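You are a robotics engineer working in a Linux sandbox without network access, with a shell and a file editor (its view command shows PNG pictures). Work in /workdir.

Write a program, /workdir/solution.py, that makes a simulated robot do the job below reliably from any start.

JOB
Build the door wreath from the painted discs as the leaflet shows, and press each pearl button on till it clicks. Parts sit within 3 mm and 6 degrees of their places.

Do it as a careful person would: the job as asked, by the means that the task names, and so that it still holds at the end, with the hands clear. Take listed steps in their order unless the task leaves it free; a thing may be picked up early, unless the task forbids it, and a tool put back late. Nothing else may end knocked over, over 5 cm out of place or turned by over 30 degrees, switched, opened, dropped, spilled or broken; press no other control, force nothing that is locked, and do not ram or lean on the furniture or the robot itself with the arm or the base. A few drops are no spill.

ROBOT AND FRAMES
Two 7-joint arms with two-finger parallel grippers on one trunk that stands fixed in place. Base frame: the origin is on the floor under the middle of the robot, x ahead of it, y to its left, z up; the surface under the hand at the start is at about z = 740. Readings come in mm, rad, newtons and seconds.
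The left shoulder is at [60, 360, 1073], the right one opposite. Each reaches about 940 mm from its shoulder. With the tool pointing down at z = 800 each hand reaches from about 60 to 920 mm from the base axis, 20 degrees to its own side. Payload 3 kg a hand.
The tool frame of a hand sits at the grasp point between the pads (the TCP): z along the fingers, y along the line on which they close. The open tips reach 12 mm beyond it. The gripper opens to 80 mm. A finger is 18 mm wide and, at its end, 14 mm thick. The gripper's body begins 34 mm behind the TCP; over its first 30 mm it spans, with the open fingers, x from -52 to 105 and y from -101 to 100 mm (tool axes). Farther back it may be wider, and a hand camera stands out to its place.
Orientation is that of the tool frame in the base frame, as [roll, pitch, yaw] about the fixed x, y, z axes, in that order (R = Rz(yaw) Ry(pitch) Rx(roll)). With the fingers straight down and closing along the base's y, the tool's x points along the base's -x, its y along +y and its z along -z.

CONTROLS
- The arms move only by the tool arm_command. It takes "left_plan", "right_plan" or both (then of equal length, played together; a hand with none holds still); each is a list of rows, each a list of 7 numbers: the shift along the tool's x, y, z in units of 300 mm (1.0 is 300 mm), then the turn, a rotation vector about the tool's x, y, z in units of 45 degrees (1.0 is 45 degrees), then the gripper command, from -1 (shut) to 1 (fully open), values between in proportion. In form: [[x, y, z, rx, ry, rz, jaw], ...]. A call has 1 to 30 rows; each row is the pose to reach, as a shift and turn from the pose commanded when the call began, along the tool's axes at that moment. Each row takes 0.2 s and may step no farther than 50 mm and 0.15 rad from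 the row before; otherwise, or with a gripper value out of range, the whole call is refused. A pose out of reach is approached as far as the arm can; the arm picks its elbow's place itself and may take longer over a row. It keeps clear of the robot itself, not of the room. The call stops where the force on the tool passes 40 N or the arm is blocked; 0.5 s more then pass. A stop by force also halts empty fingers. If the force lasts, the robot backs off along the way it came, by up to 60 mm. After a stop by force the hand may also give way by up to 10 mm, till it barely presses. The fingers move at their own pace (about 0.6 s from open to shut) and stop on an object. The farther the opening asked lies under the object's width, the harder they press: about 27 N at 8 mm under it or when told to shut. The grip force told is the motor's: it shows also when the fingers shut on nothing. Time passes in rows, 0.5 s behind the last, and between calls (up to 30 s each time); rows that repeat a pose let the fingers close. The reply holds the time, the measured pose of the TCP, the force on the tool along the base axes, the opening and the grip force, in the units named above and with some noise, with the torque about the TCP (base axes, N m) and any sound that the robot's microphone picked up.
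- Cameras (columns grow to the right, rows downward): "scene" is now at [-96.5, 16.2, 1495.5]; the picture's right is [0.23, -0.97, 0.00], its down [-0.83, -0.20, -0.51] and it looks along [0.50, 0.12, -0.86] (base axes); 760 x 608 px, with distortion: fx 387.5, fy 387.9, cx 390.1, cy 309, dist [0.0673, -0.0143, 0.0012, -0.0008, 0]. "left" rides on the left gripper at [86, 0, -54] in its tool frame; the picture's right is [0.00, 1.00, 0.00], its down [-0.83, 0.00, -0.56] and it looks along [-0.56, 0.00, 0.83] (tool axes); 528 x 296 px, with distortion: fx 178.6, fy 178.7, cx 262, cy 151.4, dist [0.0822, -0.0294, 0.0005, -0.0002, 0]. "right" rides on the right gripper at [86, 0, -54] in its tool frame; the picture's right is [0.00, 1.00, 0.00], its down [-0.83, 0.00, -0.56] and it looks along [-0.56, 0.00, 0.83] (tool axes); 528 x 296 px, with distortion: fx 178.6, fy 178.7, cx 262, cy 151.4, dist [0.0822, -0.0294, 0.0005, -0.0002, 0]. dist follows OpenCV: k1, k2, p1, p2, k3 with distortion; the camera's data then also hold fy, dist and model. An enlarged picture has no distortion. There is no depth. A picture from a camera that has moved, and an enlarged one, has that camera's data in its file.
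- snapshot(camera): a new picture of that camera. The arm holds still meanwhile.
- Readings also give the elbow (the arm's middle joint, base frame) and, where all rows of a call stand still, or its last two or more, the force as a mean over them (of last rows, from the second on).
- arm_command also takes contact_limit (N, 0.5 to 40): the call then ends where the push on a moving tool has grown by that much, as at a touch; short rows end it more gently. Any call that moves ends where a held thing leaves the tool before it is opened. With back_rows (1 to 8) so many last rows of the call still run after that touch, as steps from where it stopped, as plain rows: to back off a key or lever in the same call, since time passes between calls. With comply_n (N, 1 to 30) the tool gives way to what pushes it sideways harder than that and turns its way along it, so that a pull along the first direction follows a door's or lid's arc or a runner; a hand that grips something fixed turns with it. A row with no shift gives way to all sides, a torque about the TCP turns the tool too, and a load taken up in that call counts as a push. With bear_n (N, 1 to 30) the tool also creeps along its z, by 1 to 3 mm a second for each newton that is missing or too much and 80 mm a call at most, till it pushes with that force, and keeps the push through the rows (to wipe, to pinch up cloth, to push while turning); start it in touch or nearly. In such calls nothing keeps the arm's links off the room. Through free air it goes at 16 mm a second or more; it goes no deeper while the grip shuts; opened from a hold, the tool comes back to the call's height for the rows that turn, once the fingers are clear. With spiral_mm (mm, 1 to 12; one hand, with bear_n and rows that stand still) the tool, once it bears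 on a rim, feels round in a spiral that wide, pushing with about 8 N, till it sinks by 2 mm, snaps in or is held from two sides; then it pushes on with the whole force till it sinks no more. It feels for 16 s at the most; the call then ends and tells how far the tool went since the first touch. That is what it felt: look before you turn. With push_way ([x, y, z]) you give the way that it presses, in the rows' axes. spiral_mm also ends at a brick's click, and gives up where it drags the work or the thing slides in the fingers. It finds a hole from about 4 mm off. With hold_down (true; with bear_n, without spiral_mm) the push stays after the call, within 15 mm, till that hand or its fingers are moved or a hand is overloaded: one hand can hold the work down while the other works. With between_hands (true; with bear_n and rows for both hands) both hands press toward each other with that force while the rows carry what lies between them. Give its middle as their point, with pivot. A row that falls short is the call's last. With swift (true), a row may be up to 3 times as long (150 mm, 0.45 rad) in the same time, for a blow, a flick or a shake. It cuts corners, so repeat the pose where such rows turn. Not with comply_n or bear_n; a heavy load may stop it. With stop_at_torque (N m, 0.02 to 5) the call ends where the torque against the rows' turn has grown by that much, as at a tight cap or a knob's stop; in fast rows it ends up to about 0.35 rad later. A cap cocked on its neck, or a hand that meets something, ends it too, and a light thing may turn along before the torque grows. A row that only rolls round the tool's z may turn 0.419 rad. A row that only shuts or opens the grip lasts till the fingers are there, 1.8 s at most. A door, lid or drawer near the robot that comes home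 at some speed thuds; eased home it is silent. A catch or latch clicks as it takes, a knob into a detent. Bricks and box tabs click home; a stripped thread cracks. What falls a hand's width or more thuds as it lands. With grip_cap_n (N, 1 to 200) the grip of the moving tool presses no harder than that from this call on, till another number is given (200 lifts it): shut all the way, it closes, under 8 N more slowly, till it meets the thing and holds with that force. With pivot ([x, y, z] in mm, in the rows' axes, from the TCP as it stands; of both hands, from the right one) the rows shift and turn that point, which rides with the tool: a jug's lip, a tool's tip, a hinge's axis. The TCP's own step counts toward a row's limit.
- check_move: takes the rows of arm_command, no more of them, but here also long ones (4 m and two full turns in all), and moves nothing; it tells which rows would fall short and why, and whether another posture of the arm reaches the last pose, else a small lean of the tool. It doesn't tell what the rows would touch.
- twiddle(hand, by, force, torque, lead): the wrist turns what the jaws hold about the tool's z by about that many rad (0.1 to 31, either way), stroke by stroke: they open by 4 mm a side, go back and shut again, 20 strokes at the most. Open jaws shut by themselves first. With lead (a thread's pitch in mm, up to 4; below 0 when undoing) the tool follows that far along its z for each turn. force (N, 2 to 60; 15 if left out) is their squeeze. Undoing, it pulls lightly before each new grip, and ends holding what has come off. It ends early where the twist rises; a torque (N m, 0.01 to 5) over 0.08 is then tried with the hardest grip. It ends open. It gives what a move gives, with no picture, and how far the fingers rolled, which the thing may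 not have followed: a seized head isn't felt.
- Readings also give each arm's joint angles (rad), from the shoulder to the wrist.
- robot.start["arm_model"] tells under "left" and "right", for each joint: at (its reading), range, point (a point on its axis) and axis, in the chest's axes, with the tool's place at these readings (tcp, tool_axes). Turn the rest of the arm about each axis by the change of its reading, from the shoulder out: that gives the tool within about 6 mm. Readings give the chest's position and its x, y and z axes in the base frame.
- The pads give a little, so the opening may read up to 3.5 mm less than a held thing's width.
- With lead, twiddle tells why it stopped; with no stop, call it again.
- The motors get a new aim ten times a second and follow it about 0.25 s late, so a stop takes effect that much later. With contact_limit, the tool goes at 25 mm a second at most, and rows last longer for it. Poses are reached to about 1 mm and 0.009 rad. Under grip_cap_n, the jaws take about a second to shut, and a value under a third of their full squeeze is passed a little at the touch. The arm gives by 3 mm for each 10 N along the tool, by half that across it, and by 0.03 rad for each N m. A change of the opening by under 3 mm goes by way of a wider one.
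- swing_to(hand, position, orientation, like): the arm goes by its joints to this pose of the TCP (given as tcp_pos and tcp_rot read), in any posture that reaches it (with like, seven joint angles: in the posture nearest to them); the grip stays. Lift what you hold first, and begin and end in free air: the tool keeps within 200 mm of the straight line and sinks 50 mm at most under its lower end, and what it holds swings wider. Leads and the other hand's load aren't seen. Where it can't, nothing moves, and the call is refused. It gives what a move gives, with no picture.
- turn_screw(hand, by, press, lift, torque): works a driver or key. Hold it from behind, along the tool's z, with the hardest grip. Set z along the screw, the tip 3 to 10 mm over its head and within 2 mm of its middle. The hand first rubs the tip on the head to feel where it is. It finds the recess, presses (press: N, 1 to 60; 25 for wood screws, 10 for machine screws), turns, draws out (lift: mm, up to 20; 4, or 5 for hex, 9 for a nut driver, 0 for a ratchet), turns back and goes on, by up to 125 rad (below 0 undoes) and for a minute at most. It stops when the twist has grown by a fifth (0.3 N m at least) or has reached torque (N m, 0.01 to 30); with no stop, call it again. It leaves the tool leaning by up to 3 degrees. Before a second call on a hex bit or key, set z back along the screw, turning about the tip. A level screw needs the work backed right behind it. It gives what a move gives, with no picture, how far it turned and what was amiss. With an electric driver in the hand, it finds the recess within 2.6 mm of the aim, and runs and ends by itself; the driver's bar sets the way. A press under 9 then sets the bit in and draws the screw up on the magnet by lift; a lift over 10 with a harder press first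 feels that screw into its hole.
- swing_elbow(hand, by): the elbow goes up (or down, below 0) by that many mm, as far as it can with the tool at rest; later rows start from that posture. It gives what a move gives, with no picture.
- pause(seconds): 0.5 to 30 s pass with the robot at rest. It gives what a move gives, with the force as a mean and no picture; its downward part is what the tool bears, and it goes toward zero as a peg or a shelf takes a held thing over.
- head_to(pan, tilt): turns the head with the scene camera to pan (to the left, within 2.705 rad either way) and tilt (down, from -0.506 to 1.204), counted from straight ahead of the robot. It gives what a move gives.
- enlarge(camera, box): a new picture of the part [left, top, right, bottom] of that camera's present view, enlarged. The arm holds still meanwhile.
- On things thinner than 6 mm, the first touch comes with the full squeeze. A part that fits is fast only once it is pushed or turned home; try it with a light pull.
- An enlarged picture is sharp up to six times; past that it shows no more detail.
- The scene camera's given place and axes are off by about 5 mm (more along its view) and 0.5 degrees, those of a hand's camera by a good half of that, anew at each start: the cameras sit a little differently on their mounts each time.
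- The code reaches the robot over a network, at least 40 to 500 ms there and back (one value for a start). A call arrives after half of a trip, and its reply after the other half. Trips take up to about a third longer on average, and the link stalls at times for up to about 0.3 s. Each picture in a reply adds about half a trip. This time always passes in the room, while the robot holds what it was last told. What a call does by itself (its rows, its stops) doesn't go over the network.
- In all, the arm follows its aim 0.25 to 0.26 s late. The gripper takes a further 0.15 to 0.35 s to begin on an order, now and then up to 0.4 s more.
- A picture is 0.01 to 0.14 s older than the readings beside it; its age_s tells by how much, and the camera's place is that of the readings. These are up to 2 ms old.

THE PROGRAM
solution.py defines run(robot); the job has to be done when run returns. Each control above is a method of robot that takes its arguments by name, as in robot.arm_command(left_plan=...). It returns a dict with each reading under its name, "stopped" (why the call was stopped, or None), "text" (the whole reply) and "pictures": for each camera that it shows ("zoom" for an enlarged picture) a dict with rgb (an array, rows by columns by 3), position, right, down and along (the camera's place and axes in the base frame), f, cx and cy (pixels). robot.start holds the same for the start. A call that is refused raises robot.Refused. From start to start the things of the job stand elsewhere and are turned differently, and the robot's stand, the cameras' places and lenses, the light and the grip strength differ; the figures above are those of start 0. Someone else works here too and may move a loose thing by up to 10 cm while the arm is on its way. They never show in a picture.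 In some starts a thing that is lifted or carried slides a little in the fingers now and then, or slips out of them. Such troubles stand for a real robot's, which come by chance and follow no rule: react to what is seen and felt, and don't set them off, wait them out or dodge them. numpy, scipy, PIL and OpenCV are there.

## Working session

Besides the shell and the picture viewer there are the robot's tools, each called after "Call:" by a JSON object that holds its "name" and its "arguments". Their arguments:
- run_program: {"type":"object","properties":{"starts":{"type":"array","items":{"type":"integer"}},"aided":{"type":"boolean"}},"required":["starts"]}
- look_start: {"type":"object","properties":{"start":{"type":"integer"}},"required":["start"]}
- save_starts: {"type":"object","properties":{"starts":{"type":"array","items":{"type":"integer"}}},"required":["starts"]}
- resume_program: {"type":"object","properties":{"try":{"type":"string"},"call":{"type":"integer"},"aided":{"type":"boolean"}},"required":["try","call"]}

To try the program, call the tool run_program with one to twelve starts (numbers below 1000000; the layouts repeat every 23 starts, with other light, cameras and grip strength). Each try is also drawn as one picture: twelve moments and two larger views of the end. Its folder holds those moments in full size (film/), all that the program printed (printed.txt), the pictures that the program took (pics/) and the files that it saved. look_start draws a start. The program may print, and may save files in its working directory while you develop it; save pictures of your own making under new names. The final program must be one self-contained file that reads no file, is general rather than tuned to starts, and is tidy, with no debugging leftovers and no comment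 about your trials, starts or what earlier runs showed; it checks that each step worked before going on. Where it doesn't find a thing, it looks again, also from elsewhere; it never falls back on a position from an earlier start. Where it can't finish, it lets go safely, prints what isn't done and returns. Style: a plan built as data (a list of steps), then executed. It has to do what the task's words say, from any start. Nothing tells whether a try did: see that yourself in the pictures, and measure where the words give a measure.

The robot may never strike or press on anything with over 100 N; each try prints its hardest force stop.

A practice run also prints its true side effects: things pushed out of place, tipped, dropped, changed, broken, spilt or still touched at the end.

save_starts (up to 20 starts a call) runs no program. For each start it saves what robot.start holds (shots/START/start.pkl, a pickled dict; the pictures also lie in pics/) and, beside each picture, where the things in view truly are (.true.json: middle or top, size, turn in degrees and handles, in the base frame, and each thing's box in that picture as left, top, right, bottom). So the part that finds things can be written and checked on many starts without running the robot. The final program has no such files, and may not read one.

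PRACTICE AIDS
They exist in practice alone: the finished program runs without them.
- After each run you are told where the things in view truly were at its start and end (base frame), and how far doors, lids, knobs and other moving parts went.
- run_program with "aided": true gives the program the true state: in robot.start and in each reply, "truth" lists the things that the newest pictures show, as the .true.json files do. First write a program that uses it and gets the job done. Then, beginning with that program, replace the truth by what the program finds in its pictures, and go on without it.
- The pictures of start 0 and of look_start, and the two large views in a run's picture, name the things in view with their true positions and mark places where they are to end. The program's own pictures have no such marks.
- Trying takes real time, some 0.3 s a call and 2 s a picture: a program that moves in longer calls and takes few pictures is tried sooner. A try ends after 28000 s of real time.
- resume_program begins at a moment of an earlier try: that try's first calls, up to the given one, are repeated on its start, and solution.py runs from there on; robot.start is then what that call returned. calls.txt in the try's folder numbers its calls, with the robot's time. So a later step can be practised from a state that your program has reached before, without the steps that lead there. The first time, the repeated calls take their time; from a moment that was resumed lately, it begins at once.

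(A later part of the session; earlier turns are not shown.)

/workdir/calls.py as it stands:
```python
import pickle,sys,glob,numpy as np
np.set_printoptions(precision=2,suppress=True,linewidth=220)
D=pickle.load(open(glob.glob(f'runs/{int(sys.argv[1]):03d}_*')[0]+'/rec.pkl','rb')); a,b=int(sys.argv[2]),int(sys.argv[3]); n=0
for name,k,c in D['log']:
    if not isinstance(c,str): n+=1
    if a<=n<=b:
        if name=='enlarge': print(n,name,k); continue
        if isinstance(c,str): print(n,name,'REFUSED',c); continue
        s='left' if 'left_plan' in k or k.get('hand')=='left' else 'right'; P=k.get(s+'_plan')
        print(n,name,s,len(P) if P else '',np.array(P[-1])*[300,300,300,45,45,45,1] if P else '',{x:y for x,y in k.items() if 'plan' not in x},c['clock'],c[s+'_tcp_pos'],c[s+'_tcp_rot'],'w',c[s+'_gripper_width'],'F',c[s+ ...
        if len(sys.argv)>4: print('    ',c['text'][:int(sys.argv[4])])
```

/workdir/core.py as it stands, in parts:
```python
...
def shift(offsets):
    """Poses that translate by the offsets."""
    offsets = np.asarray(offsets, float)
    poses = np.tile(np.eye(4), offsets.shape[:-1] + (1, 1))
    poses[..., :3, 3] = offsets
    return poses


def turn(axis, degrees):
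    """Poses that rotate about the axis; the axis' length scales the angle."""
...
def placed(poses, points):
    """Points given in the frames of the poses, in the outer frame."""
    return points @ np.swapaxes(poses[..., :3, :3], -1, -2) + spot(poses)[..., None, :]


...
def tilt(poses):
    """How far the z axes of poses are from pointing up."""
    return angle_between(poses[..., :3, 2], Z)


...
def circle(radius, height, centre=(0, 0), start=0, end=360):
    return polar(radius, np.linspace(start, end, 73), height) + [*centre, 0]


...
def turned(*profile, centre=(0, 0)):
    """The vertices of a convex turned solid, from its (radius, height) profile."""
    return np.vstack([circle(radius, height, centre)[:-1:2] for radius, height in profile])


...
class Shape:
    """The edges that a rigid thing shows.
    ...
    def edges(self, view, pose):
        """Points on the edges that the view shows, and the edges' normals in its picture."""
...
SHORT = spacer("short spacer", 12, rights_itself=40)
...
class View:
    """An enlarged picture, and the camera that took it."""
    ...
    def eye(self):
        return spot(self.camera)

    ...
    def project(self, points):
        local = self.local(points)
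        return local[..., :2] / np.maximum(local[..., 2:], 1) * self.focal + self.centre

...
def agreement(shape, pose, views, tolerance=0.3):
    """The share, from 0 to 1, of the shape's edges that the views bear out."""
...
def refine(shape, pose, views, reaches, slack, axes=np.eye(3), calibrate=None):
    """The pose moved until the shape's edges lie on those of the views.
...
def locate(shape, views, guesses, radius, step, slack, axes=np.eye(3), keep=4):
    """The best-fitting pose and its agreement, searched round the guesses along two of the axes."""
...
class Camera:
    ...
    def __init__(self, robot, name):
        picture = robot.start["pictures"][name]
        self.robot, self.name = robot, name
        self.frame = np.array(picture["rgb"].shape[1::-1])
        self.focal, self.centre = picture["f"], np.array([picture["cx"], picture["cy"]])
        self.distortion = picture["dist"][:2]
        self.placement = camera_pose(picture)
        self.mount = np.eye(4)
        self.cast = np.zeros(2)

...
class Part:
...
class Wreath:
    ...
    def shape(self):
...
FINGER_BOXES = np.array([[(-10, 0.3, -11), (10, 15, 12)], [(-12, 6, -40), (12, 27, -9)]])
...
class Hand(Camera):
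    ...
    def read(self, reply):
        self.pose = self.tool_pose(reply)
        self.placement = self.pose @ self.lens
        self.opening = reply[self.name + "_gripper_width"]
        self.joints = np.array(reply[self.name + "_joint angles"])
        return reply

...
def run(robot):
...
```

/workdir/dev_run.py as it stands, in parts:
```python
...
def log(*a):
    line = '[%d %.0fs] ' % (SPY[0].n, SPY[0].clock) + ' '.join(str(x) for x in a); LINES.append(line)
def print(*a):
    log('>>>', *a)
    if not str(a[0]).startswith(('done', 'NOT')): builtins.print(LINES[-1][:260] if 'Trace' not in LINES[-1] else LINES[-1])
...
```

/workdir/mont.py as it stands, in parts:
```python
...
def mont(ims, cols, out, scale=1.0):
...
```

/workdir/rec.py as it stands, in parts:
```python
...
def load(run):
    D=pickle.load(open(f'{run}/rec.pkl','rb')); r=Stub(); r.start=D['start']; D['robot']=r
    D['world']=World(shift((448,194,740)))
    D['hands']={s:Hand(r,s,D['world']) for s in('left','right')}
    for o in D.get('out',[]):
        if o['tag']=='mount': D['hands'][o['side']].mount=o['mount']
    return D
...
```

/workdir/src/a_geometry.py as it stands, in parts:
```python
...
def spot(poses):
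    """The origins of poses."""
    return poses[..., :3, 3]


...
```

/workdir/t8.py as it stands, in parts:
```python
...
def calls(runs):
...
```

View /workdir/v/a.png

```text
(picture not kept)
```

```bash
cd /workdir; python3 calls.py 10 35 79 | cut -c1-330; python3 calls.py 10 134 139 | cut -c1-330
```

```text
35 arm_command left 12 [ 135.13  -52.29 -268.12    6.47   -8.46  -74.89    1.  ] {} 40.6 [390.1, 489.0, 1092.3] [3.14, 0.005, -3.138] w 80.0 F [0.0, -0.3, -0.9] J [-0.574, -0.641, 0.18, 2.611, 0.117, 1.161, -0.473] E [-33.2, 283.9, 1373.8] 
36 arm_command right 8 [ -9.11 275.67 215.16 -11.58  28.35  43.99   1.  ] {} 43.0 [398.6, -214.5, 878.1] [-3.131, -0.527, 2.354] w 79.9 F [-0.3, 0.2, 0.6] J [0.159, 0.007, 0.087, 2.621, 0.576, 0.899, 0.579] E [140.8, -336.7, 1386.6] 
37 enlarge {'camera': 'right', 'box': [109, 53, 416, 225]}
38 arm_command right 10 [287.96 249.58 164.93  -0.55 -30.2    0.     1.  ] {} 47.5 [340.5, 196.5, 877.7] [3.14, 0.009, 2.355] w 79.9 F [-0.5, 0.5, 0.1] J [0.899, 0.485, 0.218, 1.936, -0.162, 0.737, 2.0] E [181.3, -177.5, 1314.0] 
39 swing_to right   {'hand': 'right', 'position': [340.5, 196.5, 877.7], 'orientation': [3.14, 0.009000000000000119, 2.355], 'like': [1.126411548574229, 0.472497003393016, -0.021191832678237033, 1.9411921037452609, 0.013530037621067557, 0.7275231679208939, 1.8823253366869952]} 48.7 [340.5, 196.3, 877.6] [-3.141, 0.009, 2.353] w 
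40 arm_command right 1 [ 1.05 -0.85 -0.51 -0.01  0.52  5.78  1.  ] {} 49.5 [339.8, 196.7, 878.7] [3.136, 0.004, 2.25] w 79.9 F [-0.6, 0.5, 0.5] J [1.154, 0.473, -0.051, 1.941, 0.028, 0.726, 1.981] E [151.8, -163.2, 1318.5] 
41 swing_to right   {'hand': 'right', 'position': [339.8, 196.7, 878.7], 'orientation': [3.136, 0.004000000000000226, 2.25], 'like': [1.2694312157919891, 0.47970339669956297, -0.1716489476297972, 1.9387350899386093, 0.11819984898867501, 0.7325216904764285, 1.9181428893681274]} 50.5 [339.8, 196.6, 878.8] [3.136, 0.002, 2.252] w 7
42 arm_command right 1 [ 0.29 -0.61  0.7   0.33  0.1   5.99  1.  ] {} 51.4 [339.6, 196.1, 877.9] [-3.138, 0.0, 2.143] w 79.9 F [0.0, 0.3, -0.3] J [1.251, 0.48, -0.155, 1.937, 0.11, 0.737, 2.032] E [141.5, -156.6, 1315.9] 
43 swing_to right   {'hand': 'right', 'position': [339.6, 196.1, 877.9], 'orientation': [-3.1379999999999995, 0.0, 2.1430000000000002], 'like': [1.4003407183429064, 0.49539244222851814, -0.30994696484142475, 1.9357840297202273, 0.2162290877149471, 0.7421060528937802, 1.9592771700027056]} 52.5 [339.7, 196.0, 877.8] [-3.138, -0.00
44 arm_command right 1 [ 0.67 -0.22 -0.3  -0.21 -0.1   5.86  1.  ] {} 53.4 [339.0, 196.5, 878.2] [-3.138, 0.0, 2.046] w 79.9 F [0.2, -1.4, 1.3] J [1.468, 0.508, -0.384, 1.93, 0.272, 0.756, 2.025] E [107.8, -145.4, 1312.4] 
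45 swing_to right   {'hand': 'right', 'position': [339.0, 196.5, 878.2], 'orientation': [-3.1379999999999995, 2.220446049250313e-16, 2.046], 'like': [1.5602855377458904, 0.5296608289653073, -0.4813605771917151, 1.9293445028610465, 0.3450757461513998, 0.7636371076864663, 1.9815836127123037]} 54.3 [338.9, 196.6, 878.3] [-3.138, 0.
46 arm_command right 1 [-0.25  0.15  0.2  -0.21  0.01  6.25  1.  ] {} 55.1 [339.9, 196.2, 878.4] [-3.138, -0.002, 1.937] w 79.9 F [0.3, -0.6, -0.7] J [1.585, 0.538, -0.51, 1.927, 0.372, 0.773, 2.07] E [96.2, -137.3, 1311.9] 
47 swing_to right   {'hand': 'right', 'position': [339.9, 196.2, 878.4], 'orientation': [-3.138, -0.0020000000000000018, 1.937], 'like': [1.669537704481875, 0.5654012580895128, -0.6012193205032758, 1.9228298485210014, 0.44221437314273837, 0.7869595271546505, 2.0255328080027315]} 56.1 [340.1, 196.1, 878.4] [-3.138, 0.0, 1.939] w 
48 arm_command right 1 [ 0.66 -0.76  0.3  -0.21  0.01  6.06  1.  ] {} 57.0 [338.6, 197.0, 877.8] [-3.138, -0.002, 1.834] w 79.9 F [-0.8, 1.0, -0.4] J [1.765, 0.609, -0.71, 1.913, 0.543, 0.819, 2.068] E [69.8, -119.6, 1296.4] 
49 swing_to right   {'hand': 'right', 'position': [338.6, 197.0, 877.8], 'orientation': [-3.138, -0.0019999999999997797, 1.8340000000000003], 'like': [1.8010287479568852, 0.6275685579371781, -0.7508960320393397, 1.9118767608647993, 0.5743954844407703, 0.8292198471756552, 2.050254731014144]} 57.9 [338.9, 196.8, 877.5] [-3.138, 0.
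50 arm_command right 8 [-333.9   -77.8    37.99   -0.2    -8.89    0.06    1.  ] {} 60.2 [349.4, -144.8, 839.8] [-3.138, 0.148, 1.835] w 79.9 F [0.3, 0.8, 0.4] J [2.286, 0.33, -1.447, 2.789, 0.49, 0.443, 1.682] E [45.5, -223.0, 1367.7] 
51 swing_to right   {'hand': 'right', 'position': [349.4, -144.8, 839.8], 'orientation': [-3.138, 0.1479999999999999, 1.835], 'like': [2.2521020998977597, 0.21976818488602184, -1.4736302523651739, 2.804147068355137, 0.21694822595001445, 0.4012034049455686, 1.877133023410892]} 61.3 [349.9, -144.9, 839.9] [-3.138, 0.146, 1.835] w 
52 arm_command right 2 [-37.83  -9.33  36.84  -0.19  -1.63   0.1    1.  ] {} 62.6 [352.2, -188.9, 808.3] [-3.14, 0.178, 1.835] w 79.9 F [0.1, -0.2, -0.5] J [1.936, 0.312, -1.157, 2.847, 0.476, 0.29, 1.628] E [81.4, -209.5, 1363.6] 
53 enlarge {'camera': 'right', 'box': [101, 62, 420, 241]}
54 arm_command right 3 [-16.24  -0.14 -90.25   0.    -0.     0.     1.  ] {} 64.4 [351.7, -188.2, 900.8] [-3.141, 0.176, 1.833] w 79.9 F [0.0, 0.2, -0.3] J [2.683, 0.607, -1.906, 2.84, 0.649, 0.719, 1.461] E [-51.5, -219.8, 1350.0] 
55 swing_to right   {'hand': 'right', 'position': [351.7, -188.2, 900.8], 'orientation': [-3.141, 0.17599999999999993, 1.8330000000000002], 'like': [2.5822904478620967, 0.7960681872726934, -1.7755548544560078, 2.8122751576117024, 0.8739982325780344, 0.8498972062259729, 1.2993703582827871]} 65.5 [351.6, -188.6, 900.5] [-3.14, 0.1
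56 arm_command right 10 [ 7.66 19.42 -0.9   5.26  9.3  59.84  1.  ] {} 68.2 [368.4, -176.1, 900.0] [3.142, 0.002, 0.78] w 79.9 F [-0.5, -0.5, 0.1] J [2.412, 1.004, -1.714, 2.74, 1.204, 1.108, 2.079] E [-79.7, -126.7, 1254.3] 
57 swing_to right   {'hand': 'right', 'position': [368.4, -176.1, 900.0], 'orientation': [-3.141185307179586, 0.0020000000000000018, 0.78], 'like': [2.3955547428247366, 1.1043152871604405, -1.7006420597252638, 2.735454226189234, 1.2606718337514782, 1.1943511986806299, 2.042457192124919]} 69.1 [368.3, -176.3, 900.1] [3.14, 0.002,
58 arm_command right 1 [ 0.17 -0.12  0.1   0.06 -6.55 -0.56  1.  ] {} 70.0 [367.9, -176.5, 899.7] [-3.14, 0.115, 0.793] w 79.9 F [0.5, -0.2, 0.5] J [2.332, 1.162, -1.677, 2.667, 1.18, 1.312, 2.066] E [-77.0, -96.0, 1207.2] 
59 swing_to right   {'hand': 'right', 'position': [367.9, -176.5, 899.7], 'orientation': [-3.1399999999999997, 0.11499999999999999, 0.7929999999999999], 'like': [2.3172171943722493, 1.263745027500805, -1.6745843509797265, 2.6582033874982156, 1.2285076624841778, 1.3988558864273868, 2.044600550529477]} 70.9 [367.9, -176.2, 899.7] 
60 arm_command right 1 [ 0.34  0.24 -0.34 -0.15 -6.74  0.31  1.  ] {} 71.7 [368.1, -176.3, 900.0] [3.14, 0.231, 0.784] w 79.9 F [0.3, -0.1, -0.3] J [2.262, 1.283, -1.655, 2.587, 1.138, 1.477, 2.073] E [-70.6, -77.6, 1171.2] 
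61 swing_to right   {'hand': 'right', 'position': [368.1, -176.3, 900.0], 'orientation': [3.1400000000000006, 0.23099999999999987, 0.784], 'like': [2.2471256194952227, 1.3962426281480589, -1.659932660132555, 2.576986783956556, 1.1932586082188414, 1.5738964218634663, 2.035019743970408]} 72.8 [368.2, -176.3, 899.8] [3.14, 0.232, 0
62 arm_command right 1 [ 0.18 -0.05 -0.25  0.01 -6.71 -0.26  1.  ] {} 73.6 [368.3, -176.9, 900.5] [-3.14, 0.346, 0.784] w 79.9 F [-0.6, 0.7, 1.7] J [2.194, 1.388, -1.641, 2.506, 1.101, 1.628, 2.056] E [-51.5, -62.4, 1134.6] 
63 swing_to right   {'hand': 'right', 'position': [368.3, -176.9, 900.5], 'orientation': [-3.1399999999999997, 0.3460000000000001, 0.784], 'like': [2.1787548932177248, 1.5494238118081682, -1.6573867173822285, 2.49044340999182, 1.1731053616633147, 1.7593827708074574, 2.004197827656706]} 74.6 [368.6, -176.4, 900.6] [-3.138, 0.344,
64 arm_command right 2 [29.45 -0.11 82.12 -0.26 -0.29 -0.14  1.  ] {} 75.6 [367.8, -176.0, 813.0] [3.138, 0.353, 0.784] w 79.9 F [-0.3, 0.4, 0.6] J [2.159, 1.461, -1.415, 2.496, 1.311, 1.546, 2.058] E [-47.4, -49.7, 1094.9] 
65 enlarge {'camera': 'right', 'box': [112, 68, 410, 235]}
66 arm_command right 4 [-75.86  82.85 -33.01   5.35   0.2   14.05   1.  ] {} 77.4 [384.3, -278.3, 870.8] [-3.141, 0.345, 0.52] w 79.9 F [-0.3, 0.4, -0.2] J [1.967, 1.443, -1.574, 2.587, 1.189, 1.613, 2.016] E [16.6, -37.6, 1114.5] 
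67 enlarge {'camera': 'right', 'box': [0, 0, 361, 203]}
68 arm_command right 4 [ -7.66   8.96  12.89   6.66   4.96 -29.27   1.  ] {} 79.1 [379.0, -291.6, 860.8] [-2.88, 0.185, 1.04] w 79.9 F [-0.1, -0.1, -0.5] J [1.89, 1.307, -1.566, 2.625, 1.216, 1.569, 1.435] E [42.1, -43.7, 1155.0] 
69 swing_to right   {'hand': 'right', 'position': [379.0, -291.6, 860.8], 'orientation': [-2.8799999999999994, 0.18500000000000028, 1.0400000000000005], 'like': [1.902119723189955, 0.9571222846831833, -1.578775022325816, 2.6571217617407017, 0.9997168067359532, 1.2952480755162386, 1.5875110297434634]} 80.5 [378.9, -291.7, 860.6] 
70 swing_to right   {'hand': 'right', 'position': [379.0, -291.6, 860.8], 'orientation': [-2.8799999999999994, 0.18500000000000028, 1.0400000000000005], 'like': [1.9142394463799097, 0.6072445693663667, -1.5915500446516317, 2.6892435234814034, 0.7834336134719063, 1.021496151032477, 1.7400220594869265]} 81.8 [379.2, -291.7, 861.0]
71 arm_command right 12 [-31.06  18.78  49.97   0.58  24.16 -79.02   1.  ] {} 84.9 [363.7, -330.1, 814.0] [-3.14, -0.52, 2.355] w 79.9 F [0.2, 0.5, 0.7] J [1.157, 0.283, -1.126, 2.705, 0.81, 0.916, 0.086] E [177.6, -277.4, 1367.3] 
72 enlarge {'camera': 'right', 'box': [165, 0, 528, 204]}
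73 arm_command right 6 [ 66.34  47.69 -15.1    2.88 -14.71 -22.37   1.  ] {} 87.1 [361.9, -259.4, 860.5] [3.039, -0.239, 2.756] w 79.9 F [0.4, -0.1, -0.5] J [1.159, -0.262, -1.002, 2.897, -0.007, 0.532, 0.595] E [107.2, -423.1, 1389.8] 
74 swing_to right   {'hand': 'right', 'position': [361.9, -259.4, 860.5], 'orientation': [3.039, -0.2390000000000001, 2.756], 'like': [0.7808376350667453, -0.2055848382561476, -0.5739042000504858, 2.890465829887372, 0.18734696428810674, 0.5515691850656625, 0.454501217536491]} 88.7 [362.0, -259.7, 860.8] [3.042, -0.239, 2.752] w 
75 swing_to right   {'hand': 'right', 'position': [361.9, -259.4, 860.5], 'orientation': [3.039, -0.2390000000000001, 2.756], 'like': [0.4026752701334905, -0.14916967651229518, -0.1458084001009716, 2.8839316597747437, 0.3816939285762135, 0.571138370131325, 0.314002435072982]} 90.2 [362.1, -259.1, 860.7] [3.042, -0.238, 2.752] w 
76 arm_command right 6 [ 14.03  55.71  62.88   8.26 -12.35 -22.83   1.  ] {} 92.0 [359.8, -191.7, 807.8] [3.136, 0.002, -3.136] w 79.9 F [-0.4, 0.2, 0.1] J [0.469, 0.093, 0.04, 2.885, 0.003, 0.159, 0.501] E [156.7, -308.1, 1380.3] 
77 enlarge {'camera': 'right', 'box': [101, 64, 419, 242]}
78 arm_command right 15 [ -29.1  -296.86 -286.81    0.32    0.11    0.32    1.  ] {} 96.5 [390.2, -490.0, 1094.7] [3.14, -0.003, 3.138] w 79.9 F [-0.3, -0.3, 0.6] J [0.145, -0.696, -0.454, 2.59, -0.304, 1.215, -0.101] E [-77.3, -416.8, 1362.7] 
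79 enlarge {'camera': 'scene', 'box': [0, 0, 760, 608]}
134 arm_command left 7 [-204.4  -207.58  -39.06    7.94   -0.55  -44.29    1.  ] {} 134.6 [628.4, 337.0, 966.3] [3.138, -0.173, -3.131] w 80.0 F [0.4, 0.7, -0.3] J [-0.08, 0.272, 0.129, 1.962, -0.033, 1.082, 0.073] E [224.0, 363.5, 1354.3] 
135 enlarge {'camera': 'left', 'box': [41, 0, 478, 245]}
136 enlarge {'camera': 'left', 'box': [165, 86, 317, 171]}
137 arm_command left 7 [   4.57 -290.83    0.73    7.97    0.16  -44.31    1.  ] {} 137.8 [625.5, 44.7, 966.5] [-3.14, -0.171, -2.346] w 80.0 F [0.4, 0.6, 1.0] J [0.251, 0.442, 0.248, 1.745, 0.07, 1.018, 1.237] E [255.7, 290.1, 1325.7] 
138 enlarge {'camera': 'left', 'box': [41, 0, 479, 245]}
139 arm_command left 12 [-129.49  479.62 -151.5    -3.98   -9.24   45.48    1.  ] {} 141.6 [392.9, 492.9, 1089.9] [-3.134, 0.0, 3.135] w 80.0 F [-0.2, -0.1, 0.8] J [-0.145, -0.625, -0.213, 2.601, -0.127, 1.159, -0.274] E [-61.6, 361.3, 1375.5] 
```

```bash
cd /workdir; cat > /tmp/a.py <<'E'
import sys; sys.path.insert(0,'/workdir')
import pickle, numpy as np
from core import *
np.set_printoptions(precision=2,suppress=True,linewidth=200)
D=pickle.load(open('runs/010_start0/rec.pkl','rb')); n=0; last=None
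print(np.array(D['start']['arm_model']['left']['range']).T)
for name,k,c in D['log']:
    if isinstance(c,str): continue
    n+=1
    if 'left_tcp_pos' in c: last=c
    if n in (172,185,186,200,210,211,224,225):
        t=c['truth']; t=t['things'] if isinstance(t,dict) else t
        P=shift(last['left_tcp_pos']); P[:3,:3]=Rotation.from_euler('xyz',last['left_tcp_rot']).as_matrix()
        for x in t:
            if 'spacer' in x['name'] or 'ring' in x['name']: print(n,x['name'],x['centre'],x['tilt'],'in hand',placed(inv(P),np.array([x['centre']],float))[0])
        if n==186: print(t[0])
E
python3 /tmp/a.py; du -sh runs/010_start0; df -h /workdir | tail -1
```

```text
[[-2.86 -1.73 -2.86  0.1  -2.86 -0.58 -3.65]
 [ 2.86  1.73  2.86  3.04  2.86  3.12  2.08]]
172 wreath ring [448.0, 190.0, 772.0] 0 in hand [  64.5  -213.73   15.01]
172 short spacer [606.0, 346.0, 746.0] 0 in hand [14.61  0.6  54.39]
172 tall spacer [336.0, -337.0, 754.0] 0 in hand [ -95.38 -725.38   72.02]
172 short spacer [309.0, 431.0, 755.0] 0 in hand [303.15 -75.66 -25.92]
172 tall spacer [456.0, -193.0, 763.0] 0 in hand [-127.63 -540.51   70.98]
172 tall spacer [349.0, 25.0, 750.0] 90 in hand [  71.96 -406.17   35.52]
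185 wreath ring [448.0, 190.0, 772.0] 0 in hand [ 22.61 100.05  47.92]
185 short spacer [356.0, 231.0, 814.0] 1 in hand [ 3.18 -0.15  9.31]
185 tall spacer [336.0, -337.0, 754.0] 0 in hand [-471.8   261.82  189.29]
185 short spacer [309.0, 431.0, 755.0] 0 in hand [ 163.88 -139.56   30.04]
185 tall spacer [456.0, -193.0, 763.0] 0 in hand [-294.97  295.45  136.23]
185 tall spacer [349.0, 25.0, 750.0] 90 in hand [-158.8    95.02  115.55]
186 wreath ring [448.0, 190.0, 772.0] 0 in hand [ 22.61 100.05  47.92]
186 short spacer [356.0, 231.0, 814.0] 1 in hand [ 3.18 -0.15  9.31]
186 tall spacer [336.0, -337.0, 754.0] 0 in hand [-471.8   261.82  189.29]
186 short spacer [309.0, 431.0, 755.0] 0 in hand [ 163.88 -139.56   30.04]
186 tall spacer [456.0, -193.0, 763.0] 0 in hand [-294.97  295.45  136.23]
186 tall spacer [349.0, 25.0, 750.0] 90 in hand [-158.8    95.02  115.55]
{'name': 'wreath ring', 'centre': [448.0, 190.0, 772.0], 'size': [259.0, 304.0, 64.0], 'yaw': -90.0, 'tilt': 0, 'foot_top_z': [740.0, 803.0]}
200 wreath ring [449.0, 190.0, 772.0] 0 in hand [539.04 -22.24  29.38]
200 short spacer [364.0, 244.0, 760.0] 0 in hand [485.03  62.71  41.66]
200 tall spacer [336.0, -337.0, 754.0] 0 in hand [1066.02   90.56   48.95]
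200 short spacer [309.0, 431.0, 755.0] 0 in hand [298.03 117.73  46.54]
200 tall spacer [456.0, -193.0, 763.0] 0 in hand [922.02 -29.37  39.11]
200 short spacer [428.0, 729.0, 746.0] 0 in hand [-0.01 -1.25 54.39]
200 tall spacer [349.0, 25.0, 750.0] 90 in hand [704.01  77.62  52.17]
210 wreath ring [449.0, 190.0, 772.0] 0 in hand [112.28  -9.09  50.02]
210 short spacer [364.0, 244.0, 760.0] 0 in hand [163.34  77.66  62.31]
210 tall spacer [336.0, -337.0, 754.0] 0 in hand [ 452.72 -426.92   68.38]
210 short spacer [309.0, 431.0, 755.0] 0 in hand [127.18 269.19  67.51]
210 tall spacer [456.0, -193.0, 763.0] 0 in hand [ 280.36 -353.31   58.98]
210 tall spacer [349.0, 25.0, 750.0] 90 in hand [ 276.36 -110.52   72.35]
211 wreath ring [449.0, 190.0, 772.0] 0 in hand [112.28  -9.09  50.02]
211 short spacer [364.0, 244.0, 760.0] 0 in hand [163.34  77.66  62.31]
211 tall spacer [336.0, -337.0, 754.0] 0 in hand [ 452.72 -426.92   68.38]
211 short spacer [309.0, 431.0, 755.0] 0 in hand [127.18 269.19  67.51]
211 tall spacer [456.0, -193.0, 763.0] 0 in hand [ 280.36 -353.31   58.98]
211 short spacer [546.0, 249.0, 815.0] 0 in hand [-0.82 -0.64  6.7 ]
211 tall spacer [349.0, 25.0, 750.0] 90 in hand [ 276.36 -110.52   72.35]
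224 wreath ring [449.0, 190.0, 772.0] 0 in hand [ 48.26 -91.14  52.87]
224 short spacer [364.0, 244.0, 760.0] 0 in hand [148.47 -92.52  68.38]
224 tall spacer [336.0, -337.0, 754.0] 0 in hand [-146.34 -593.97   63.77]
224 short spacer [309.0, 431.0, 755.0] 0 in hand [296.64  33.81  78.65]
224 tall spacer [456.0, -193.0, 763.0] 0 in hand [-167.54 -407.76   54.13]
224 short spacer [541.0, 238.0, 816.0] 1 in hand [-0.86 -0.56  7.17]
224 tall spacer [349.0, 25.0, 750.0] 90 in hand [  40.79 -283.97   74.5 ]
225 wreath ring [449.0, 190.0, 772.0] 0 in hand [ 48.26 -91.14  52.87]
225 short spacer [364.0, 244.0, 760.0] 0 in hand [148.47 -92.52  68.38]
225 tall spacer [336.0, -337.0, 754.0] 0 in hand [-146.34 -593.97   63.77]
225 short spacer [309.0, 431.0, 755.0] 0 in hand [296.64  33.81  78.65]
225 tall spacer [456.0, -193.0, 763.0] 0 in hand [-167.54 -407.76   54.13]
225 short spacer [541.0, 238.0, 816.0] 1 in hand [-0.86 -0.56  7.17]
225 tall spacer [349.0, 25.0, 750.0] 90 in hand [  40.79 -283.97   74.5 ]
422M	runs/010_start0
/dev/vda        252G  2.1G   80G   3% /
```

```bash
cd /workdir; cat > rp.py <<'E'
"""Offline access to a recorded run."""
import pickle, glob, re, types, numpy as np, cv2
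import core
from core import *
np.set_printoptions(precision=2,suppress=True,linewidth=220)
class Run:
    def __init__(s, k):
        s.dir=glob.glob(f'/workdir/runs/{int(k):03d}_*')[0]; D=pickle.load(open(s.dir+'/rec.pkl','rb')); s.start=D['start']
        s.calls=[None]+[c for c in D['log'] if not isinstance(c[2],str)]; s.log=open(s.dir+'/log.txt').read()
        s.mounts={'scene':np.eye(4)}
        for m in re.finditer(r'calibrate (left|right) \[(.*?)\] \[(.*?)\]',s.log):
            s.mounts[m[1]]=shift(np.array(m[2].split(),float))@turn(np.array(m[3].split(),float),1)
        s.mounts.update(D.get('mounts',{})); s.fits=D.get('fits',[]); s.worlds=D.get('worlds',[])
    def reading(s,n):
        while n>0 and 'left_tcp_pos' not in s.calls[n][2]: n-=1
        return s.calls[n][2] if n else s.start
    def tool(s,n,side):
        r=s.reading(n); P=shift(r[side+'_tcp_pos']); P[:3,:3]=Rotation.from_euler('xyz',r[side+'_tcp_rot']).as_matrix(); return P
    def truth(s,n):
        t=s.calls[n][2].get('truth',[]); return t['things'] if isinstance(t,dict) else t
    def view(s,n):
        name,k,c=s.calls[n]; side=k['camera']; p=dict(c['pictures']['zoom']); p['rgb']=cv2.imdecode(p['rgb'],1)
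        src=types.SimpleNamespace(name=side,mount=s.mounts.get(side,np.eye(4)),pose=None,opening=None,cast=np.zeros(2))
        if side!='scene': src.pose=s.tool(n,side); src.opening=s.reading(n)[side+'_gripper_width']
        return View(p,src)
def draw(v,shape,pose,text='',scale=2):
    im=cv2.resize(np.ascontiguousarray(v.rgb[:,:,::-1]).astype(np.uint8),None,fx=scale,fy=scale,interpolation=cv2.INTER_CUBIC)
    for u in v.project(shape.edges(v,pose)[0]): cv2.circle(im,(int(((u[0]+.5)*scale-.5)*16),int(((u[1]+.5)*scale-.5)*16)),18,(255,60,0),-1,cv2.LINE_AA,4)
    cv2.putText(im,text,(4,18),0,.6,(0,0,255),2); return im
E
cat mont.py; cat > /tmp/a.py <<'E'
import sys; sys.path.insert(0,'/workdir')
from rp import *
from mont import mont
R=Run(10); ims=[]
for n,true,lean in ((186,(3.2,-.15,9.3),14),(211,(-.8,-.6,6.9),0),(225,(-.8,-.6,7.1),0)):
    v=R.view(n); T=v.tool
    p=shift(placed(T,np.array([true]))[0]-6*Z)
    ims.append(draw(v,SHORT.shape,p,'true'))
    for inner in (0.3,-0.7,-1.5):
        core.FINGER_BOXES[0,0,1]=inner
        q,fit=locate(SHORT.shape,[v],[p],4,1,(3,3,.3,.5,.5,5),T[:3,[0,2,1]])
        print(n,inner,Part(SHORT,inv(T)@q).middle-true,tilt(q),fit)
    ims.append(draw(v,SHORT.shape,q,'fit')); core.FINGER_BOXES[0,0,1]=.3
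mont([i[60:520,250:800] for i in ims],4,'v/a.png',0.85)
E
python3 /tmp/a.py
```

```text
import sys, cv2, numpy as np
def mont(ims, cols, out, scale=1.0):
    ims=[cv2.imread(i) if isinstance(i,str) else i for i in ims]
    ims=[cv2.resize(i,None,fx=scale,fy=scale,interpolation=cv2.INTER_CUBIC if scale>1 else cv2.INTER_AREA) if scale!=1 else i for i in ims]
    h=max(i.shape[0] for i in ims); w=max(i.shape[1] for i in ims)
    rows=(len(ims)+cols-1)//cols
    M=np.zeros((rows*h,cols*w,3),np.uint8)
    for k,i in enumerate(ims):
        if i.ndim==2: i=cv2.cvtColor(i,cv2.COLOR_GRAY2BGR)
        M[k//cols*h:k//cols*h+i.shape[0],k%cols*w:k%cols*w+i.shape[1]]=i
    cv2.imwrite(out,M)
if __name__=='__main__':
    mont(sys.argv[4:],int(sys.argv[2]),sys.argv[1],float(sys.argv[3]))
186 0.3 [-1.86  0.43  2.16] 0.4371864769338651 0.7710420881441359
186 -0.7 [-1.81  0.41  2.12] 0.4614589017170678 0.8127753841784502
186 -1.5 [-1.83  0.38  2.14] 0.44832989105781756 0.8133050813373559
211 0.3 [-1.93 -0.28  1.36] 0.9368640243646149 0.7551769820057106
211 -0.7 [-2.04 -0.27  1.44] 1.0200062736061974 0.7616498415031169
211 -1.5 [-2.12 -0.26  1.49] 1.040018425625534 0.7631528624015459
225 0.3 [-1.84  0.31  1.2 ] 1.8958134830709654 0.7808256228107064
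225 -0.7 [-2.19  0.28  1.44] 1.6668425391166228 0.7969198803955929
225 -1.5 [-2.3   0.25  1.51] 1.587816684959897 0.7831917973505086
```

View /workdir/v/a.png

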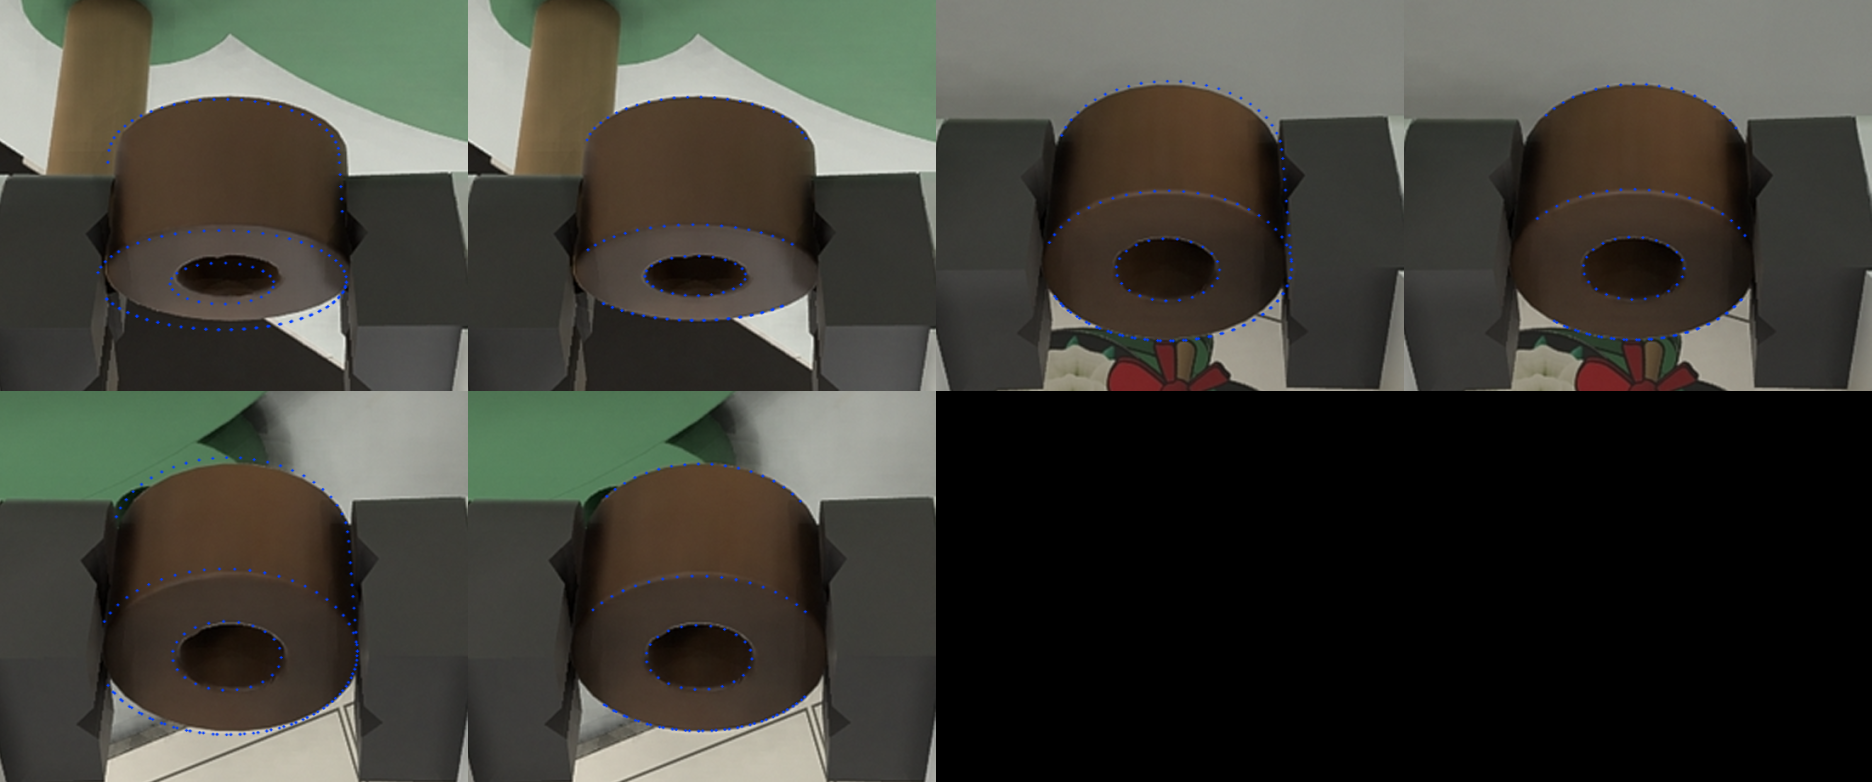

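```bash
cd /workdir; cat > /tmp/a.py <<'E'
import sys; sys.path.insert(0,'/workdir')
from rp import *
from mont import mont
R=Run(10); ims=[]
V={n:R.view(n) for n in (186,211,225,170,172,198,200)}
core.FINGER_BOXES[0,0,1]=-1
for r,c,e,b in ((10.9,0,0,4.54),(10.9,.5,.25,4.54),(10.9,.7,.3,4.54),(11,.8,.35,4.5),(10.9,.5,.15,4.5),(10.8,.5,.15,4.5)):
  h=12
  S=Shape(1.2,[turned((r-c,0),(r,c),(r,h-c),(r-c,h))],upper=[circle(r-e,h-e),circle(b,h)])
  out=[]
  for n,true in ((186,(3.2,-.15,9.3)),(211,(-.8,-.6,6.9)),(225,(-.8,-.6,7.1))):
    v=V[n]; T=v.tool
    p=shift(placed(T,np.array([true]))[0]-6*Z)
    q=refine(S,p,[v],(2,1.5,1,.7,.5,.4),(3,3,.3,.5,.5,5),T[:3,[0,2,1]])
    out+=[Part(SHORT,inv(T)@q).middle-true,round(agreement(S,q,[v],.15),2)]
  for n,true in ((170,(606,346,740)),(172,(606,346,740)),(198,(428,729,740)),(200,(428,729,740))):
    v=V[n]; q=refine(S,shift(true),[v],(2,1.5,1,.7,.5,.4),(30,30,30,1,1,1))
    out+=[round(spot(q)[2]-740,2),round(agreement(S,q,[v],.15),2)]
  print(r,c,e,b,*out)
E
python3 /tmp/a.py
```

```text
10.9 0 0 4.54 [-1.17  0.35  1.64] 0.68 [-1.96 -0.24  1.39] 0.67 [-1.84  0.25  1.2 ] 0.72 -1.43 0.7 -1.48 0.7 -1.69 0.7 -1.44 0.72
10.9 0.5 0.25 4.54 [0.24 0.17 0.46] 0.49 [ 0.18 -0.18 -0.23] 0.67 [-0.01  0.29 -0.19] 0.65 0.78 0.68 0.56 0.71 0.63 0.7 0.81 0.71
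10.9 0.7 0.3 4.54 [0.6  0.13 0.16] 0.45 [ 1.05 -0.16 -0.87] 0.66 [ 0.57  0.29 -0.58] 0.63 1.51 0.66 1.31 0.69 1.45 0.67 1.54 0.69
11 0.8 0.35 4.5 [0.62 0.09 0.14] 0.42 [ 1.06 -0.16 -0.88] 0.67 [ 0.56  0.3  -0.58] 0.66 1.14 0.66 1.18 0.69 1.29 0.66 1.23 0.68
10.9 0.5 0.15 4.5 [0.14 0.23 0.58] 0.54 [ 0.02 -0.19 -0.07] 0.68 [-0.15  0.27 -0.03] 0.65 0.36 0.71 0.21 0.71 0.23 0.71 0.39 0.73
10.8 0.5 0.15 4.5 [0.2  0.23 0.54] 0.55 [ 0.41 -0.16 -0.34] 0.67 [ 0.3   0.28 -0.36] 0.64 1.26 0.7 0.84 0.7 0.98 0.7 1.2 0.72
```

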